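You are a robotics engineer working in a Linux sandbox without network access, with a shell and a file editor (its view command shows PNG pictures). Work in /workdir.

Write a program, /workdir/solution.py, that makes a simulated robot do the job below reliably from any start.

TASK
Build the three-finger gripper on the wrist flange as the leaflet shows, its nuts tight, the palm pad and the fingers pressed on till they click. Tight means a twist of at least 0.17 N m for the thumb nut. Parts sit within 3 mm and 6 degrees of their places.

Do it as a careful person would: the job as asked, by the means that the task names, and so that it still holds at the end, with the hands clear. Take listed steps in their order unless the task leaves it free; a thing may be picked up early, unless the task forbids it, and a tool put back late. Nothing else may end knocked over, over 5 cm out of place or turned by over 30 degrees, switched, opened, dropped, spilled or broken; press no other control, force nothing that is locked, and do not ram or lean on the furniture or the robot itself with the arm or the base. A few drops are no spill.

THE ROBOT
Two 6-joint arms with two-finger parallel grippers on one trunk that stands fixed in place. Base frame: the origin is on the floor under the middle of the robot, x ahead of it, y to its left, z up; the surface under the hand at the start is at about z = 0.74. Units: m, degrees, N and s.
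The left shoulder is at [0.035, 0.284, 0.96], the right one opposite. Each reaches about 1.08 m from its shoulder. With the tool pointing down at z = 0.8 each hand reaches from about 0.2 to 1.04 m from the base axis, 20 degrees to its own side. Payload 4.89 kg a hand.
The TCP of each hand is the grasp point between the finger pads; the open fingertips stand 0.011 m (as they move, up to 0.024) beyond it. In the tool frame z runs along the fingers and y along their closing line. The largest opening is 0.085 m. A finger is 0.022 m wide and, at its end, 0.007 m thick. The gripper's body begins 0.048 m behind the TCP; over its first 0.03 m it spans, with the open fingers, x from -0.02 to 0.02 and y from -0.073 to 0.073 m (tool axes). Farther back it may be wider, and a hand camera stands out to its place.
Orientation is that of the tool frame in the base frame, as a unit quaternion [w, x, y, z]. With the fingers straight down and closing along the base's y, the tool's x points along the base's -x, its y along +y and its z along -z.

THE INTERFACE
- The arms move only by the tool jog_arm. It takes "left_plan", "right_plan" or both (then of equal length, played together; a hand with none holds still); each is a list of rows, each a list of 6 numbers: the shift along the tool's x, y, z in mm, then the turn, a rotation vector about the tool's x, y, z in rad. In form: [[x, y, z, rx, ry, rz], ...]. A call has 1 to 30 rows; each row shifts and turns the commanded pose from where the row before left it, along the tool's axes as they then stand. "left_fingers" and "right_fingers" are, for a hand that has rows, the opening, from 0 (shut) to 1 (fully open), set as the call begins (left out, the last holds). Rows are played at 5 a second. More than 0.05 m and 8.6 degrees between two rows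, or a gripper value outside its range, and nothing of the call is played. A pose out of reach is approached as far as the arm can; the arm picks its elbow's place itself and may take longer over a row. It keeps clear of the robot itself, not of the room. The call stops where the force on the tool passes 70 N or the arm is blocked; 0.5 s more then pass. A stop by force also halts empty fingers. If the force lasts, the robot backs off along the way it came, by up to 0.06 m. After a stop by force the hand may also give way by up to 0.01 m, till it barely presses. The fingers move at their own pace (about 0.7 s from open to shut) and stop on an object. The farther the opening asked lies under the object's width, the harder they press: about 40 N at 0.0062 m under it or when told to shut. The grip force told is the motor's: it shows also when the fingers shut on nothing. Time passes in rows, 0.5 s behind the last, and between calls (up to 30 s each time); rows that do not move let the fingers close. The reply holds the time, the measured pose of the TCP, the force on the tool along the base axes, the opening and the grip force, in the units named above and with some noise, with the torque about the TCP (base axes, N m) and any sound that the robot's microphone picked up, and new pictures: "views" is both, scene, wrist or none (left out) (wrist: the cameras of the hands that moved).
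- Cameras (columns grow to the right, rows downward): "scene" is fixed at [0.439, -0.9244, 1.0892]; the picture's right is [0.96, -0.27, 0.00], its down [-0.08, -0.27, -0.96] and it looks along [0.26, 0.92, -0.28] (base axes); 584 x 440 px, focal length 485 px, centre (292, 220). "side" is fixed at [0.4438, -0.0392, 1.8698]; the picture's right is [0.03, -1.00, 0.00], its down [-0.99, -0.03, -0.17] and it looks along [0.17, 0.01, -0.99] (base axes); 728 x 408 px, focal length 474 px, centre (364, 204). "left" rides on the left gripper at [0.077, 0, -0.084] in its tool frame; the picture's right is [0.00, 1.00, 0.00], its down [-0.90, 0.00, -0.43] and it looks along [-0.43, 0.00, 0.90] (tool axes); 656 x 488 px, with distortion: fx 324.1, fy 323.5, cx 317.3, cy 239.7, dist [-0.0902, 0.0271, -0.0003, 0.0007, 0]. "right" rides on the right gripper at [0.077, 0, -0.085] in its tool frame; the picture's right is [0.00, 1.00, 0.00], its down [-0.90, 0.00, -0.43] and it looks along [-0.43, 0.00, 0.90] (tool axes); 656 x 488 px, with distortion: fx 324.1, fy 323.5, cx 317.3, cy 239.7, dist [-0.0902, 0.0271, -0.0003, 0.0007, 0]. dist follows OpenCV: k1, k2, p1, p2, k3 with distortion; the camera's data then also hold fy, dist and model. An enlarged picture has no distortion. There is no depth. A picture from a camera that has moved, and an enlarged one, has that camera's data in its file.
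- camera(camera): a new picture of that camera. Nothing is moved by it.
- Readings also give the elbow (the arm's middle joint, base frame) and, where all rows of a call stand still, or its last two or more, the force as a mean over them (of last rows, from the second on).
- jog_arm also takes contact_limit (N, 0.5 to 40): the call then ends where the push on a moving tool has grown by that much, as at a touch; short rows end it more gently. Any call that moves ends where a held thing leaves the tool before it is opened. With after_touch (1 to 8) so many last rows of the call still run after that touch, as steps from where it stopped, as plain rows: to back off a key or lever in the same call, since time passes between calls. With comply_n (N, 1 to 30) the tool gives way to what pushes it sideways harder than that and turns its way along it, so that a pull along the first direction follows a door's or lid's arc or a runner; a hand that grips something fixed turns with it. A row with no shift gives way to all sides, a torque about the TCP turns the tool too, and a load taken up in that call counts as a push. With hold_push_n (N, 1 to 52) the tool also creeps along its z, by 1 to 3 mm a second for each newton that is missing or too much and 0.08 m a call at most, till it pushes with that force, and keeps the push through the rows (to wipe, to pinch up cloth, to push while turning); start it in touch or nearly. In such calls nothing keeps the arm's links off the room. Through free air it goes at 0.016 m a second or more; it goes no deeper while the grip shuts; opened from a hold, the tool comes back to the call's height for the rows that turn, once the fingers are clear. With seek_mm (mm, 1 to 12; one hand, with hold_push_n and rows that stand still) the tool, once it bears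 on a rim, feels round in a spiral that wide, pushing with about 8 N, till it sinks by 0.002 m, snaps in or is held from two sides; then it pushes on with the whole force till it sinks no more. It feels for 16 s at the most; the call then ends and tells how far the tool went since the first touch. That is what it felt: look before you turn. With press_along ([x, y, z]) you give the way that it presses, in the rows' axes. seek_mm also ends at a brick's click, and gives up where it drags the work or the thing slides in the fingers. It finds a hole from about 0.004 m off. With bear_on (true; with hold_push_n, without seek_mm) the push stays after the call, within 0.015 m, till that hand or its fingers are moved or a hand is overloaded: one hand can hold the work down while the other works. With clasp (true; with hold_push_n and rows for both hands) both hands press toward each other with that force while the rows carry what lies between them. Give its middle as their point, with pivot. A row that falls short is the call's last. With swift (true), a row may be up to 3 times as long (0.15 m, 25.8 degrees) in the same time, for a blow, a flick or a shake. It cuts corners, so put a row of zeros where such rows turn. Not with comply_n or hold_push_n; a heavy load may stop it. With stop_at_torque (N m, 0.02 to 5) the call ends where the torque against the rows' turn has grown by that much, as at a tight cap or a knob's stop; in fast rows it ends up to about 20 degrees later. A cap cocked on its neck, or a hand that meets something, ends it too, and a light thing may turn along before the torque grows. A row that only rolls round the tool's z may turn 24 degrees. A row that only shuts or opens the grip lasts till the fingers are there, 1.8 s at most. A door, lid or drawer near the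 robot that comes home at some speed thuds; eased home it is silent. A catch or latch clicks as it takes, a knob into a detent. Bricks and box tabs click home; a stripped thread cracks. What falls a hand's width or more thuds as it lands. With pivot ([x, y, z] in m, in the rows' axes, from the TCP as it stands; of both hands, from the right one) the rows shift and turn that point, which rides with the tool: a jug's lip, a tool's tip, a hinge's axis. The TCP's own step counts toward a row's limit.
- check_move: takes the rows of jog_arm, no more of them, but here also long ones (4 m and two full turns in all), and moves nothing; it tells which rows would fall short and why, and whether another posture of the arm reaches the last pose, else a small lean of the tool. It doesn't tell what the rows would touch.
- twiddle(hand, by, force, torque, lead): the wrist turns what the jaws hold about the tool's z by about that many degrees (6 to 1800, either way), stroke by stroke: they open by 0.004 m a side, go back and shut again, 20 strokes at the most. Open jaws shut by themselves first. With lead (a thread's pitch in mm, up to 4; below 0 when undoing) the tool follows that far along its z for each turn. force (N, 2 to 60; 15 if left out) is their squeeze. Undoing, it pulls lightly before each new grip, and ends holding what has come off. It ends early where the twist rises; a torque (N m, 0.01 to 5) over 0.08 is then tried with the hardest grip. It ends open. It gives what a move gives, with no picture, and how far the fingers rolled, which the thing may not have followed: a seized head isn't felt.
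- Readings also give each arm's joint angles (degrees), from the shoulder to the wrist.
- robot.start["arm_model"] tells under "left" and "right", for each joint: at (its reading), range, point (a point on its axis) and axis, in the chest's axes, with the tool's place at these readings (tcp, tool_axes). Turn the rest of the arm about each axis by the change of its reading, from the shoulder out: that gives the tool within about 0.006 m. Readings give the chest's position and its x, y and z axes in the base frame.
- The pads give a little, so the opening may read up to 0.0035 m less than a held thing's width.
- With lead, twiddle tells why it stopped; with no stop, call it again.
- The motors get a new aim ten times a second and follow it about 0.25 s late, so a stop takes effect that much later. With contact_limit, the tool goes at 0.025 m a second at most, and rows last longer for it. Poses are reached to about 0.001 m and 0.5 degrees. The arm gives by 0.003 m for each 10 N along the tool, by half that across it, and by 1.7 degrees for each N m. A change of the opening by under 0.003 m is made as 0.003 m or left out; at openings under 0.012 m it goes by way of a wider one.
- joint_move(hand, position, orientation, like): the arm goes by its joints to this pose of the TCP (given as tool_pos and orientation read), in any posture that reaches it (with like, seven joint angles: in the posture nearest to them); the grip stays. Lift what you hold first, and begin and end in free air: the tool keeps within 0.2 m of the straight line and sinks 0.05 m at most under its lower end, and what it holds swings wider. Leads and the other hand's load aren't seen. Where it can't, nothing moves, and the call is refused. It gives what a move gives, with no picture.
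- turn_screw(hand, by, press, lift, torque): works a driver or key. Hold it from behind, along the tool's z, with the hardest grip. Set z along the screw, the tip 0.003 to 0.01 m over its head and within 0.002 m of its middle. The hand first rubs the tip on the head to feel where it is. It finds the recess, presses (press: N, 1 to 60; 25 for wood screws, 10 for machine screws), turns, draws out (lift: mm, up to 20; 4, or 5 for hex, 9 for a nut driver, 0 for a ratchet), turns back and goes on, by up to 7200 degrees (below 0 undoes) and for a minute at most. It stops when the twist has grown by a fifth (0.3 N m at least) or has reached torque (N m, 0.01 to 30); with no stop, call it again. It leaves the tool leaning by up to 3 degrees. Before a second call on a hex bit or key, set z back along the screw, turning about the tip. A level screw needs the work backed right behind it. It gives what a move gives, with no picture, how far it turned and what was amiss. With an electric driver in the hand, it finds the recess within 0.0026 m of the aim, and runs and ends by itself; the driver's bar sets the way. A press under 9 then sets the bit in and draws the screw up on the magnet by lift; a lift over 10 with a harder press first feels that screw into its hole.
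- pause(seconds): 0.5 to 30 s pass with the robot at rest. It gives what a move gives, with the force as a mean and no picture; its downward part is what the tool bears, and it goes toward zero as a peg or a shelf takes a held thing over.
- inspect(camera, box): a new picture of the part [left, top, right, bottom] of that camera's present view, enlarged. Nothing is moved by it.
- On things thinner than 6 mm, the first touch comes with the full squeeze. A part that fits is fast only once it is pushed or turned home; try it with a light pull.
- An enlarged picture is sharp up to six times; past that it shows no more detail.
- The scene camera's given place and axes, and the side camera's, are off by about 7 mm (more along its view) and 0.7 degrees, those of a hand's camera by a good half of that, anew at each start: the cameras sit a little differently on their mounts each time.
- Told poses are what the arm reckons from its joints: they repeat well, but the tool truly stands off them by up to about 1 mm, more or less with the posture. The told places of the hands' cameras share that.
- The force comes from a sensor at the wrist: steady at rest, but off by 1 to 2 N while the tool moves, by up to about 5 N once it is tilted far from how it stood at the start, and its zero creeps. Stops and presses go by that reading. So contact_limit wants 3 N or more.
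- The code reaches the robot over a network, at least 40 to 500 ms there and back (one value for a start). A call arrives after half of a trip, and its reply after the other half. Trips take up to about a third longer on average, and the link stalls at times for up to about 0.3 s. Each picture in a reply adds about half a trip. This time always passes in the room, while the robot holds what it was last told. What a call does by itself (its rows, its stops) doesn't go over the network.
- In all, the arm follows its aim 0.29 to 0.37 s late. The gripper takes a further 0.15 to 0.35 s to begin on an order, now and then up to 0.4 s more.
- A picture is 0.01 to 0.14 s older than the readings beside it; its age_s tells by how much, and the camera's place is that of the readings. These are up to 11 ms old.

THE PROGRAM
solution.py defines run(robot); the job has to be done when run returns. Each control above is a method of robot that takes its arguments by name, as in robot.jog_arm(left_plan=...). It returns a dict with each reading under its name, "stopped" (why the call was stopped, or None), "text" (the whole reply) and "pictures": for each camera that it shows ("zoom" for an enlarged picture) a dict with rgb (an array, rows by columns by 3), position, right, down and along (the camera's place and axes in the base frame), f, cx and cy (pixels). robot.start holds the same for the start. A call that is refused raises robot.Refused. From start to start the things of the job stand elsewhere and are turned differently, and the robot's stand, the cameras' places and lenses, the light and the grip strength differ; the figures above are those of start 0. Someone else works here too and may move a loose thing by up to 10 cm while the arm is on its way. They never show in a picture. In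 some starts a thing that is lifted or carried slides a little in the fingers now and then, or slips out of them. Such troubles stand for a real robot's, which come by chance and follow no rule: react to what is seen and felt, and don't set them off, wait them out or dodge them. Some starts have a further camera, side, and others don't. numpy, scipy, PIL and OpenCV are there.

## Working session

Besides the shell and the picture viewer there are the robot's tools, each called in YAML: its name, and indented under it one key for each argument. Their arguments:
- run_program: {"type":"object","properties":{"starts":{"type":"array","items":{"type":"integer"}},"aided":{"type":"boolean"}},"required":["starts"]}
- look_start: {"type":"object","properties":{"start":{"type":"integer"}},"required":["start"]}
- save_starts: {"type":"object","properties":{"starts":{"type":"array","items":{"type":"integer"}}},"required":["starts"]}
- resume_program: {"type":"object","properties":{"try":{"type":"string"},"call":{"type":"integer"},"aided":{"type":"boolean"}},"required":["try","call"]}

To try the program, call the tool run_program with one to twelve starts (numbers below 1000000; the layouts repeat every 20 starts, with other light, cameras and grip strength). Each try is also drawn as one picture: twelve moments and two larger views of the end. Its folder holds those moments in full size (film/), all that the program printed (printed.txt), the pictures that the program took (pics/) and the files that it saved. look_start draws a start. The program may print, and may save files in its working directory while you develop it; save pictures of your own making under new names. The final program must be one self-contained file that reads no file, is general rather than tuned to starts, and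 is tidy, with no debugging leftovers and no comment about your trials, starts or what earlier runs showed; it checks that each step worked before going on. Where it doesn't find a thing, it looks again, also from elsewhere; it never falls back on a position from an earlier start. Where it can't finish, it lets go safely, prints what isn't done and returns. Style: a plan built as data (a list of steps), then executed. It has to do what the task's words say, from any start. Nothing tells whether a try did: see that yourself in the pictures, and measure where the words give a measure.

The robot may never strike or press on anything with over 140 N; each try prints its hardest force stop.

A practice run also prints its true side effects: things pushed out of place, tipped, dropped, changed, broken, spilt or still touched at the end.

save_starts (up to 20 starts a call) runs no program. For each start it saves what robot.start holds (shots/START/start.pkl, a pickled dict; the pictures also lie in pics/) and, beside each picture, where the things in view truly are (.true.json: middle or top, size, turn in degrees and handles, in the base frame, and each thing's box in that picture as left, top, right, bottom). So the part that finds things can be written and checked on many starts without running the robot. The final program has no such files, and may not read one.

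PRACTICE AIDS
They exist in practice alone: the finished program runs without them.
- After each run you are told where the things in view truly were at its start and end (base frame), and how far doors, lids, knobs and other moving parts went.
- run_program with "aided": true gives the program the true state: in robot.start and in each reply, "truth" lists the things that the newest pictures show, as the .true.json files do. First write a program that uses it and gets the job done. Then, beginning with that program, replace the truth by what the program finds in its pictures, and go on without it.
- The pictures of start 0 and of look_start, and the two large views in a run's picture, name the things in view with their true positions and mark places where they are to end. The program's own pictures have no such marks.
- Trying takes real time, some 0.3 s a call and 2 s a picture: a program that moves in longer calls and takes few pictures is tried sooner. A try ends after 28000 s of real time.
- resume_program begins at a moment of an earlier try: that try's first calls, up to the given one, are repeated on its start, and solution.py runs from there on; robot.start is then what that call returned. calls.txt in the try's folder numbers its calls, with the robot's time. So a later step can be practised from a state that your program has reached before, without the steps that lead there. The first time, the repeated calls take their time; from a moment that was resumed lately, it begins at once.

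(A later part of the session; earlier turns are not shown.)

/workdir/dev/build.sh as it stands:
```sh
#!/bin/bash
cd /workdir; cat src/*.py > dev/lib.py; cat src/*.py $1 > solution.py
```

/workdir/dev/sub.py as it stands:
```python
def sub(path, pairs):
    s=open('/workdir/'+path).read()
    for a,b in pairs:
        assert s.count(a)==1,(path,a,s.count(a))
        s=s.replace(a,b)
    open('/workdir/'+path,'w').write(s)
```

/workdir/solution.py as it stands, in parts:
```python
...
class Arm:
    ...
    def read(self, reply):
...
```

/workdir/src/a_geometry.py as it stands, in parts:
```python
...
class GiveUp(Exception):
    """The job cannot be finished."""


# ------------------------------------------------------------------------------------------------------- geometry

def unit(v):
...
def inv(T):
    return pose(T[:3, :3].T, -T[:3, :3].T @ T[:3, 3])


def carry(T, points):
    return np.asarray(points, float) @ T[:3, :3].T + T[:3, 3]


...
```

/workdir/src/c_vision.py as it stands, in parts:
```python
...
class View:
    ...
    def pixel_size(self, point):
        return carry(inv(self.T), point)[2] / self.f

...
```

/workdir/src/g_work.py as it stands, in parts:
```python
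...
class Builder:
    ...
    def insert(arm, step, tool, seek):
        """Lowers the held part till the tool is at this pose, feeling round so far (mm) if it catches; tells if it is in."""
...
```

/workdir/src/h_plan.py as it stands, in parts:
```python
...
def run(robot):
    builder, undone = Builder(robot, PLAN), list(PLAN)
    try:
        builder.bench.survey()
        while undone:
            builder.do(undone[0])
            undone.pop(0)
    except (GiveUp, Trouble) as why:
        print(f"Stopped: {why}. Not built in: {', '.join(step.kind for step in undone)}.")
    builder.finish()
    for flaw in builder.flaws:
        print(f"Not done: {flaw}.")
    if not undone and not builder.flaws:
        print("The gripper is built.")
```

```bash
cd /workdir && cat src/g_work.py; tail -40 runs/025_start61/log.txt; tail -30 runs/025_start61/printed.txt
```

```text
# ----------------------------------------------------------------------------------------------------------- work

CROWDED = 0.09          # loose things this near the flange's axis are in the way
TIGHT = 0.17            # N m
HOVER = 16 * MM
HELD = (0.8, 0.4, 0.8, 1, 1, 1.5)       # how far a thing may be off its grip, in mm and degrees


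@dataclass
class Step:
    """A part, what it goes on, its seats there (mm, degrees), how far over a seat it first engages, and its fastening."""
    kind: str
    on: str
    seats: list
    entry: float
    fastening: str = None
    proud: float = 2.8      # how far over its seat it may stand before it is fastened, in mm


class Builder:
    """Carries out the steps."""

    def __init__(self, robot, plan):
        self.bench = Bench(robot, Counter(step.kind for step in plan))
        self.mislaid = None         # near where a part went missing
        self.flaws = []

    def do(self, step):
        """Builds one part in, trying again after troubles."""
        bench, count, troubles = self.bench, len(self.bench.built), 0
        for _ in range(30):
            try:
                self.free_hands()
                move = self.choose(step)
                print(f"{move.thing.kind}: {move.arm.side} builds={move.builds} tilt {tilt_of(move.thing.T @ move.grip.T):.0f}/{tilt_of(move.target @ move.grip.T):.0f} w {move.grip.width*1e3:.0f} at", np.round(move.thing.middle, 3), "up", round(move.thing.T[2, 2], 2), "t", move.arm.reply["clock"])  # dev
                if self.take(move):
                    if move.builds:
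                        self.build_in(move.arm, step)
                    else:
                        self.set_down(move.arm, move.target)
            except Trouble as trouble:
                print(f"{step.kind}: {trouble}")
                troubles += 1
                self.mislaid = trouble.place if isinstance(trouble, Dropped) else self.mislaid
            if len(bench.built) > count:
                return
            if troubles > 9:
                break
        raise GiveUp(f"the {step.kind} could not be built in")

    def seats(self, step):
        """The free seats for this step's part, at each turn that fits, each with the thing that it is on."""
        bench, period = self.bench, PERIOD.get(step.kind, 360) or 15
        seats = [(base.T @ frame(np.multiply(at, MM), rz=turn), base) for base in bench.built if base.kind == step.on
                 for *at, turn in step.seats]
        return [(T @ frame(rz=turn), base) for T, base in seats for turn in range(0, 360, period)
                if not any(t.kind == step.kind and length((t.T - T)[:2, 3]) < 0.01 for t in bench.built)]

    def choose(self, step):
        """The next move: with what crowds the flange, else with a part for this step, else with what hems that in."""
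        bench = self.bench
        if self.mislaid is not None or step.kind in bench.missing():
            place, self.mislaid = self.mislaid, None
            bench.search(place)
        seats = [T for T, _ in self.seats(step)]
        loose = sorted(bench.loose, key=lambda t: bench.off_axis(t.cloud()))
        crowding = [t for t in loose if bench.off_axis(t.cloud()) < CROWDED]
        parts = [Planner(bench, t, seats, step.entry * MM) for t in loose if t.kind == step.kind]
        if not parts:
            raise GiveUp(f"a {step.kind} is nowhere to be seen")

        def options():
            yield from (Planner(bench, t).aside() for t in crowding if t.kind != step.kind)
            for group in ([p for p in parts if p.thing in crowding], parts):
                yield from (p.onward(stops) for stops in range(4) for p in group)
            gaps = [(length(t.middle - p.thing.middle) - t.shape.radius - p.thing.shape.radius, k)
                    for p in parts for k, t in enumerate(loose) if t is not p.thing]
            yield from (Planner(bench, loose[k]).aside() for gap, k in sorted(gaps) if gap < 0.05)
        move = next(filter(None, options()), None)
        if move is None:
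            for part in parts:
                bench.loose.remove(part.thing)
                bench.confirm(part.thing)
            raise Trouble("there is no way to take it")
        return move

    def take(self, move):
        """Picks the thing up; tells whether it did, and does not where the thing lies otherwise than was planned for."""
        bench, thing, arm, grip = self.bench, move.thing, move.arm, move.grip
        planned = thing.T @ grip.T
        bench.failed.append((arm, planned))
        bench.travel(arm, planned @ frame(-STAND_OFF * Z), move.opening)
        seen = bench.sight(arm.look(around(thing, 10 * MM)), thing)
        if seen is None:
            bench.loose.remove(thing)
            self.mislaid = thing.middle
            raise Trouble("it is no longer where it was")
        if PERIOD.get(thing.kind) == 0:
            seen.T = turned(shifted(thing.T, seen.middle - thing.middle), swing(thing.T[:3, 2], seen.T[:3, 2]), seen.middle)
        thing.T, tool = seen.T, seen.T @ grip.T
        shift, turn = apart(planned, tool)
        if shift > 4 * MM or turn > 7:
            bench.failed.pop()
            return False
        arm.move(tool @ frame(-0.04 * Z))
        if not all(arm.feel(tool, -tool[:3, 2], d, 6) for d in ((35, 30, 25, 20, 15, 12.5, 10, 7.5), (5, 2.5, 0))):
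            print("   met", six(inv(tool) @ arm.T), arm.force)  # dev
            arm.move(tool @ frame(-STAND_OFF * Z), step=0.012)
            raise Trouble("the hand met something on its way to it")
        off = (inv(tool) @ arm.T)[:3, 3] * [1, 0, 1]
        arm.set_jaws(0)
        print("   at grasp", six(inv(tool) @ arm.T), "gap", arm.gap, arm.force, arm.reply[arm.side + "_gripper_force"])  # dev
        if not -6.5 * MM < arm.gap - grip.width < 3 * MM:
            self.let_go(arm, move.opening)
            raise Trouble("the jaws did not close on it")
        arm.load, arm.width = Thing(thing.kind, shifted(inv(grip.T), -off)), grip.width
        bench.loose.remove(thing)
        bench.failed.pop()
        arm.move(shifted(arm.aim, bench.rise(thing) * Z), step=0.01)
        return True

    @staticmethod
    def let_go(arm, opening):
        """Opens the jaws and draws the hand back."""
        arm.load = None
        arm.set_jaws(opening)
        arm.move(arm.aim @ frame(-STAND_OFF * Z), step=0.012)

    def measure_load(self, arm):
        """Measures how the thing sits in the jaws; tells whether that showed."""
        held, others = Thing(arm.load.kind, arm.T @ arm.load.T), self.bench.things
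        view = arm.look(around(held, 9 * MM))
        kept = examined(view, held, HELD, others, arm.T, 1.5 * MM)
        slid = [examined(view, t, np.multiply(HELD, 1.4), others, arm.T, 1.2 * MM)
                for t in likely_slips(view, held, carry(arm.T, (fingertip(arm.width) - 5 * MM) * Z))]
        seen = max([kept] + [t for t in slid if t.score > kept.score + 0.04], key=lambda t: t.score)
        axes = pose(arm.T[:3, :3], held.middle)  # dev
        print(f"   load {kept.score:.2f} {seen.score:.2f}", six(inv(axes) @ seen.T @ inv(held.T) @ axes), "SLID" * (seen is not kept), arm.gap)  # dev
        debug(view, [seen], others, "load")  # dev
        if seen.score > 0.5:
            arm.load = Thing(held.kind, inv(arm.T) @ seen.T)
        return seen.score > 0.5

    def set_down(self, arm, target):
        """Puts the held thing on the bench, by feel."""
        bench, kind = self.bench, arm.load.kind
        bench.travel(arm, shifted(target @ inv(arm.load.T), 0.025 * Z))
        self.measure_load(arm)
        tool = target @ inv(arm.load.T)
        opening = handling(arm, tool, arm.width, [], bench.obstacles())[1] or arm.width + 6 * MM
        if arm.feel(tool, Z, (20, 15, 10, 7.5, 5), 6):
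            arm.feel(tool, Z, (2.5, 0, -0.7), 4)
        else:
            arm.push(4, 1)
        print("   down", six(inv(tool) @ arm.T), arm.force)  # dev
        bench.loose.append(Thing(kind, target))
        self.let_go(arm, opening)

    def free_hands(self):
        """Takes the hands out of tight places and sets down what they still hold."""
        for arm in self.bench.arms:
            self.bench.back_off(arm)
            if arm.load:
                target = Planner(self.bench, Thing(arm.load.kind, arm.T @ arm.load.T)).resting_place(arm)
                if target is None:
                    raise GiveUp(f"there is no place to set the {arm.load.kind} down")
                self.set_down(arm, target)

    def look_at_stack(self, arm, part):
        """A view of the built parts, and the move that takes them from their known poses to where that view has them."""
        bench = self.bench
        view = arm.look(np.r_[circle(68, 58, 12) * MM + bench.built[0].T[:3, 3], around(part, 5 * MM)])
        move, score = fit([view], bench.built, (1.5, 1.5, 0.7, 0.05, 0.05, 0.15), 2 * MM, [part, *bench.loose], most=900)
        print(f"   stack {score:.2f}", np.round((carry(move, bench.built[0].middle) - bench.built[0].middle) * 1e3, 2))  # dev
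        debug(view, [Thing(t.kind, move @ t.T) for t in bench.built], [part], "stack")  # dev
        return view, move if score > 0.35 else np.eye(4)

    def build_in(self, arm, step):
        """Takes the held part to a seat, puts it in, fastens it, and checks it."""
        bench, points, spent = self.bench, self.bench.obstacles(), []

        def fitting(seat):
            tool = seat @ inv(arm.load.T)
            cost, opening = handling(arm, tool, arm.width, [(step.entry * MM + HOVER) * Z], points, 0.5 * MM)
            return cost + apart(tool, arm.T)[1] / 400 + sum(apart(seat, T)[1] < 50 for T in spent), opening
        for attempt in range(3):
            seat, base = min(self.seats(step), key=lambda s: fitting(s[0])[0])
            hover = shifted(seat, (step.entry * MM + HOVER) * Z)
            bench.travel(arm, hover @ inv(arm.load.T))
            if not self.measure_load(arm):
                raise Trouble("it does not show in the jaws")
            opening = fitting(seat)[1]
            if opening is None:
                continue
            goal, arm.clicked = self.sight_seat(arm, seat, base), False
            try:
                if not self.insert(arm, step, goal @ inv(arm.load.T), 2.5 * attempt):
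                    arm.move(hover @ inv(arm.load.T), step=5 * MM)
                    spent.append(seat)
                    continue
                fast = getattr(self, step.fastening)(arm, goal) if step.fastening else False
            except Dropped:
                print(f"{step.kind}: it slipped out of the jaws at its seat")
                fast = False
            self.let_go(arm, max(opening, arm.gap))
            return self.check(arm, step, seat, fast)
        raise Trouble("it does not go in as it is held")

    def sight_seat(self, arm, seat, base):
        """The seat as the hand's camera shows it from just above."""
        held = Thing(arm.load.kind, arm.T @ arm.load.T)
        view, move = self.look_at_stack(arm, held)
        if base is not self.bench.built[0]:
            others = [held] + [Thing(t.kind, move @ t.T) for t in self.bench.built if t is not base]
            seen = examined(view, Thing(base.kind, move @ base.T), (0.7, 0.7, 0.1, 0.03, 0.03, 0.5), others, reach=1.5 * MM)
            print(f"   base {seen.score:.2f}", six(inv(move @ base.T) @ seen.T))  # dev
            if seen.score > 0.6:
                move = seen.T @ inv(base.T)
        return move @ seat

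    @staticmethod
    def insert(arm, step, tool, seek):
        """Lowers the held part till the tool is at this pose, feeling round so far (mm) if it catches; tells if it is in."""
        def height():
            return (arm.T - tool)[2, 3] / MM
        def state(tag): print("   " + tag, np.round((arm.T - tool)[:3, 3] * 1e3, 2), round(apart(arm.T, tool)[1], 1), arm.force, extra(arm.reply))  # dev
        if arm.feel(tool, Z, step.entry + np.array([13, 10.5, 8, 5.5, 3]), 6):
            arm.feel(tool, Z, [*np.arange(step.entry + 0.5, step.entry - 5, -2.5), *np.arange(step.entry - 7, 4, -4.5), 1], 6)
        state("lowered")  # dev
        for _ in range(5):
            before = height()
            arm.push(10, 1.6, comply_n=3)
            state("pushed")  # dev
            if height() < step.proud or arm.clicked:
                return True
            if before - height() < 0.7:
                if not seek:
                    break
                arm.push(12, 1, seek_mm=seek)
                state("sought")  # dev
                seek = 0
        return False

    def press(self, arm, goal):
        """Presses the part till it clicks: in the jaws, and with the fingertips on its top if it slides in them."""
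        top, start = Thing(arm.load.kind, goal).cloud(), arm.T[2, 3]
        for force in (14, 17, 20, 23, 27, 32):
            if not arm.clicked and start - arm.T[2, 3] < 6 * MM:
                arm.push(force, 1.4)
                print("   pressed", force, round((arm.T[2, 3] - start) * 1e3, 1), arm.force, extra(arm.reply))  # dev
        if not arm.clicked:
            self.let_go(arm, arm.width + 8 * MM)
            spot = top[top[:, 2] > top[:, 2].max() - 2.5 * MM].mean(0)
            tool = pose(arm.T[:3, :3], spot) @ frame(-fingertip(0) * Z)
            arm.move(shifted(tool, max(0.015, arm.T[2, 3] - tool[2, 3]) * Z), gap=0)
            arm.feel(tool, Z, (12, 8, 4, 0, -3), 6)
            for force in (20, 28, 36, 45):
                if not arm.clicked:
                    arm.push(force, 1.4)
                    print("   topped", force, six(inv(tool) @ arm.T), arm.force, extra(arm.reply))  # dev
            arm.move(shifted(arm.aim, 0.01 * Z), step=5 * MM)
        return arm.clicked

    @staticmethod
    def screw(arm, goal):
        """Turns the nut down till it is tight; tells whether it is."""
        arm.load, stiff = None, 0
        for _ in range(6):
            reply = arm.twiddle(by=1800, force=20, torque=1.45 * TIGHT, lead=1.25)
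            print("   twiddled", np.round((arm.T - goal)[:3, 3] * 1e3, 1), extra(reply))  # dev
            stiff += reply["fingers rolled"] < 100 * reply["strokes"]
            if "torque asked" in str(reply["stopped"]) or stiff and arm.meets_twist(1.1 * TIGHT):
                return True
            if stiff == 3 or reply["stopped"]:
                break
        return False

    def check(self, arm, step, seat, fast):
        """Looks whether the part is in its seat and notes it as built; if not, as loose or mislaid."""
        bench, part = self.bench, Thing(step.kind, seat)
        for again in (False, True):
            if again and not bench.look_from(arm, part.middle, 0.2, (bearing(arm.T[:3, 1]) + 20, bearing(arm.T[:3, 1]) + 160)):
                break
            view, move = self.look_at_stack(arm, part)
            stack, there = [Thing(t.kind, move @ t.T) for t in bench.built], Thing(step.kind, move @ seat)
            seated = examined(view, there, (0.6, 0.6, 0.3, 0.02, 0.02, 2), stack, reach=1.5 * MM)
            high = max((examined(view, Thing(step.kind, shifted(there.T, z * MM * Z)), (0.5, 0.5, 2, 2, 2, 3), stack, reach=2 * MM)
                        for z in np.arange(4, step.entry + 4, 4)), key=lambda t: t.score)
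            print(f"   built {seated.score:.2f}", six(inv(there.T) @ seated.T), f"high {high.score:.2f}", six(inv(there.T) @ high.T), fast)  # dev
            debug(view, [seated], stack, "built")  # dev
            if high.score > max(0.58, seated.score + 0.1) and (high.T - there.T)[2, 3] > 3 * MM and not fast:
                bench.loose.append(Thing(step.kind, inv(move) @ high.T))
                raise Trouble("it stands over its seat")
            if fast or seated.score > 0.45:
                bench.built.append(Thing(step.kind, inv(move) @ seated.T if seated.score > 0.45 else seat))
                bench.needed[step.kind] -= 1
                if step.fastening and not fast:
                    self.flaws.append(f"a {step.kind} is in its place but not known to be fast")
                return
        self.mislaid = part.middle
        raise Trouble("it is not in its seat")

    def finish(self):
        """Sets down what is still held and takes both hands clear."""
        try:
            self.free_hands()
        except (Trouble, GiveUp) as why:
            print(f"Could not set down what the hand holds: {why}")
        for arm in sorted(self.bench.arms, key=lambda arm: arm is not self.bench.busy):
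            try:
                self.bench.go(arm, self.bench.parking(arm))
            except Trouble as why:
                print(f"Could not park: {why}")
[355]    lowered [-0.18 -0.16  8.22] 0.2 [0.2 0.7 0.2] stopped in row 4 (right hand): the force on the tool changed by as much as was asked; the commanded pose now lies on the row's line, as far along as the tool got
[356]    pushed [-0.18 -0.16  8.12] 0.2 [-2.63 -0.65  9.14] 
[357]    twiddled [-0.1 -0.5 35.2] fingers rolled: 1050.0 | strokes: 7
[358]    twiddled [-0.3 -0.5 32. ] fingers rolled: 900.0 | strokes: 6
[359]    twiddled [-0.2 -0.6 31.6] fingers rolled: 226.0 | strokes: 4 | stopped: the twist at the wrist rose to the torque asked for
[363]    stack 0.66 [ 0.82 -0.64 -0.4 ]
[363]    built 0.78 -0.1 -0.2 0.2 -0.0 -0.0 0.2 high 0.79 -0.3 -0.1 0.9 -0.0 -0.6 0.3 True
[363] nut: right builds=True tilt 8/0 w 24 at [ 0.562 -0.415  0.748] up 0.99 t 988.1
[365]    sight nut 0.80 flat 0.81 moved 1.0 2.5 1.0 7.7 -2.8 -5.0 free-flat 0.0 -0.0 -0.4 -0.5 0.2 1.5
[365] nut: right builds=True tilt 0/0 w 24 at [ 0.563 -0.414  0.749] up 1.0 t 992.3
[367]    sight nut 0.85 flat 0.84 moved 0.1 -0.0 0.0 0.0 0.0 1.5 free-flat -0.1 0.0 0.1 0.1 0.4 0.1
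[372]    at grasp 0.6 0.2 -0.0 0.1 -0.0 -0.0 gap 0.0235 [0.   0.88 0.71] 32.8
[376]    load 0.77 0.77 0.0 -0.0 0.2 0.1 -0.2 -0.2  0.0235
[377]    stack 0.67 [ 1.02 -0.29 -0.43]
[379]    lowered [ 0.16 -0.37  7.94] 0.5 [0.4 1.  0.2] stopped in row 4 (right hand): the force on the tool changed by as much as was asked; the commanded pose now lies on the row's line, as far along as the tool got
[380]    pushed [ 0.06 -0.37  7.94] 0.4 [-2.01 -0.54  9.3 ] 
[381]    twiddled [ 0.4  0.2 37.7] fingers rolled: 1010.0 | strokes: 7
[382]    twiddled [-0.1 -0.3 35.6] fingers rolled: 900.0 | strokes: 6
[383]    twiddled [-0.1 -0.4 35.4] fingers rolled: 252.0 | strokes: 4 | stopped: the twist at the wrist rose to the torque asked for
[387]    stack 0.74 [ 0.85 -0.32 -0.33]
[387]    built 0.77 0.1 -0.2 0.2 0.0 -0.0 -0.3 high 0.81 -0.3 -0.5 1.4 -0.4 -0.2 -0.5 True
[387] pad: right builds=True tilt 4/0 w 31 at [ 0.952 -0.3    0.749] up 1.0 t 1189.9
[389] aving
    do(s, step)
    ~~^^^^^^^^^
  File "solution.py", line 1594, in do
    if self.take(move):
       ~~~~~~~~~^^^^^^
  File "solution.py", line 1651, in take
    seen = bench.sight(arm.look(around(thing, 10 * MM)), thing)
  File "solution.py", line 1256, in sight
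    view.discount(others)
    ~~~~~~~~~~~~~^^^^^^^^
  File "solution.py", line 482, in discount
    cv2.circle(self.novel, (round(u), round(v)), radius, 0, -1)
    ~~~~~~~~~~^^^^^^^^^^^^^^^^^^^^^^^^^^^^^^^^^^^^^^^^^^^^^^^^^
cv2.error: OpenCV(4.12.0) /io/opencv/modules/imgproc/src/drawing.cpp:1912: error: (-215:Assertion failed) radius >= 0 && thickness <= MAX_THICKNESS && 0 <= shift && shift <= XY_SHIFT in function 'circle'


[389] real 1520 s cpu 128 rss 331
aving
    do(s, step)
    ~~^^^^^^^^^
  File "solution.py", line 1594, in do
    if self.take(move):
       ~~~~~~~~~^^^^^^
  File "solution.py", line 1651, in take
    seen = bench.sight(arm.look(around(thing, 10 * MM)), thing)
  File "solution.py", line 1256, in sight
    view.discount(others)
    ~~~~~~~~~~~~~^^^^^^^^
  File "solution.py", line 482, in discount
    cv2.circle(self.novel, (round(u), round(v)), radius, 0, -1)
    ~~~~~~~~~~^^^^^^^^^^^^^^^^^^^^^^^^^^^^^^^^^^^^^^^^^^^^^^^^^
cv2.error: OpenCV(4.12.0) /io/opencv/modules/imgproc/src/drawing.cpp:1912: error: (-215:Assertion failed) radius >= 0 && thickness <= MAX_THICKNESS && 0 <= shift && shift <= XY_SHIFT in function 'circle'


real 1520 s cpu 128 rss 331
```

```bash
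cd /workdir && cat dev/sub.py && cat > /tmp/e.py <<'E'
import sys; sys.path.insert(0,'dev')
from sub import sub
sub('src/c_vision.py',[("        return carry(inv(self.T), point)[2] / self.f","        return max(carry(inv(self.T), point)[2], 0.05) / self.f")])
sub('src/a_geometry.py',[('''    """The job cannot be finished."""
''','''    """The job cannot be finished."""


MISHAPS = (Trouble, ValueError, LookupError, ArithmeticError, cv2.error)        # the latter: a picture that makes no sense
''')])
sub('src/g_work.py',[('''            except Trouble as trouble:
                print(f"{step.kind}: {trouble}")
''','''            except MISHAPS as trouble:
                print(f"{step.kind}: {trouble}")
                if not isinstance(trouble, Trouble): print("NUMERIC", __import__("traceback").format_exc()[-600:])  # dev
'''),
("        except (Trouble, GiveUp) as why:\n            print(f\"Could not set","        except (GiveUp, *MISHAPS) as why:\n            print(f\"Could not set"),
("            except Trouble as why:\n                print(f\"Could not park","            except MISHAPS as why:\n                print(f\"Could not park")])
sub('src/h_plan.py',[("    except (GiveUp, Trouble) as why:","    except (GiveUp, *MISHAPS) as why:")])
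E
python /tmp/e.py && dev/build.sh dev/harness.py && python -c "import ast;ast.parse(open('solution.py').read())" && cat dev/resume.sh && ls runs/025_start61/ck* && ls runs | tail -30 && df -h /workdir /tmp | cat
```

```text
def sub(path, pairs):
    s=open('/workdir/'+path).read()
    for a,b in pairs:
        assert s.count(a)==1,(path,a,s.count(a))
        s=s.replace(a,b)
    open('/workdir/'+path,'w').write(s)
#!/bin/bash
# resume.sh rundir call
cd /workdir; dev/build.sh dev/harness.py
python3 - "$@" <<'P'
import sys,base64,zlib
b=base64.b64encode(zlib.compress(open(f'/workdir/runs/{sys.argv[1]}/ck{sys.argv[2]}.pkl','rb').read())).decode()
s=open('/workdir/solution.py').read().replace('RESUME = None',f'RESUME = "{b}"'); open('/workdir/solution.py','w').write(s)
P
runs/025_start61/ck136.pkl
runs/025_start61/ck155.pkl
runs/025_start61/ck176.pkl
runs/025_start61/ck195.pkl
runs/025_start61/ck216.pkl
runs/025_start61/ck235.pkl
runs/025_start61/ck254.pkl
runs/025_start61/ck273.pkl
runs/025_start61/ck294.pkl
runs/025_start61/ck313.pkl
runs/025_start61/ck334.pkl
runs/025_start61/ck363.pkl
runs/025_start61/ck387.pkl
runs/025_start61/ck69.pkl
022_start48
022_start50
022_start52
022_start53
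022_start54
022_start55
022_start56
022_start57
022_start58
022_start59
024_start40
024_start41
024_start43
024_start44
024_start46
024_start47
024_start49
024_start53
024_start54
024_start56
025_start60
025_start61
025_start62
025_start63
025_start64
025_start65
025_start66
025_start67
025_start68
025_start69
Filesystem      Size  Used Avail Use% Mounted on
/dev/vda        252G   10G   72G  13% /
/dev/vda        252G   10G   72G  13% /
```

```bash
cd /workdir && dev/resume.sh 025_start61 387 && grep -c "RESUME = \"" solution.py
```

```text
1
```

resume_program:
  try: "025_start61"
  call: 387

```text
start 61: the program ran to its end; ended at 1482 s after 153 calls; force stops 0; side effects: none; picture: runs/026_start61/film.png
truly, at the start (base frame, m): servo motor middle [0.574, 0.161, 0.761], turned -123.0 degrees; spacer sleeve middle [0.507, 0.191, 0.754], turned -107.0 degrees; spacer sleeve middle [0.795, 0.201, 0.754], turned -72.0 degrees; spacer sleeve middle [0.514, -0.038, 0.754], turned -59.0 degrees; guide plate middle [0.687, 0.136, 0.752], turned 171.0 degrees; cam disc middle [0.709, 0.32, 0.749], turned 2.0 degrees; finger slider middle [0.77, 0.019, 0.757], turned -159.0 degrees; finger slider middle [0.693, -0.341, 0.756], turned 18.0 degrees; finger slider middle [0.744, -0.078, 0.761], turned 65.0 degrees; cover plate middle [0.746, -0.209, 0.751], turned -98.0 degrees; thumb nut middle [0.562, -0.413, 0.749], turned -21.0 degrees; thumb nut middle [0.758, -0.372, 0.749], turned 131.0 degrees; thumb nut middle [0.59, -0.088, 0.749], turned -134.0 degrees; palm pad middle [0.952, -0.3, 0.748], turned -41.0 degrees; gripper finger middle [0.527, -0.175, 0.75], turned 57.0 degrees; gripper finger middle [0.513, -0.309, 0.755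], turned 180.0 degrees
truly, at the end (base frame, m): servo motor middle [0.687, -0.01, 0.781], turned -90.0 degrees; spacer sleeve middle [0.699, 0.031, 0.774], turned -164.0 degrees; spacer sleeve middle [0.699, -0.051, 0.774], turned -120.0 degrees; spacer sleeve middle [0.627, -0.01, 0.774], turned -53.0 degrees; guide plate middle [0.675, -0.01, 0.801], turned 150.0 degrees; cam disc middle [0.675, -0.01, 0.803], turned 29.0 degrees; finger slider middle [0.656, -0.043, 0.814], turned 150.0 degrees; finger slider middle [0.714, -0.009, 0.814], turned -90.0 degrees; finger slider middle [0.657, 0.023, 0.814], turned 30.0 degrees; cover plate middle [0.675, -0.01, 0.824], turned -90.0 degrees; thumb nut middle [0.627, -0.01, 0.828], turned -41.0 degrees; thumb nut middle [0.699, -0.052, 0.828], turned 172.0 degrees; thumb nut middle [0.699, 0.032, 0.828], turned -157.0 degrees; palm pad middle [0.675, -0.01, 0.833], turned -21.0 degrees; gripper finger middle [0.717, -0.009, 0.86], turned -90.0 degrees; gripper finger middle [0.654, -0.046, 0.86], turned 150.0 degrees
The gripper is built.
real 283 s cpu 15 rss 215
```

```bash
cd /workdir && cp -r src /tmp/src_v026 && cat dev/harness.py dev/inject.py > /tmp/hi.py && dev/build.sh /tmp/hi.py
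```

```text
(no output)
```

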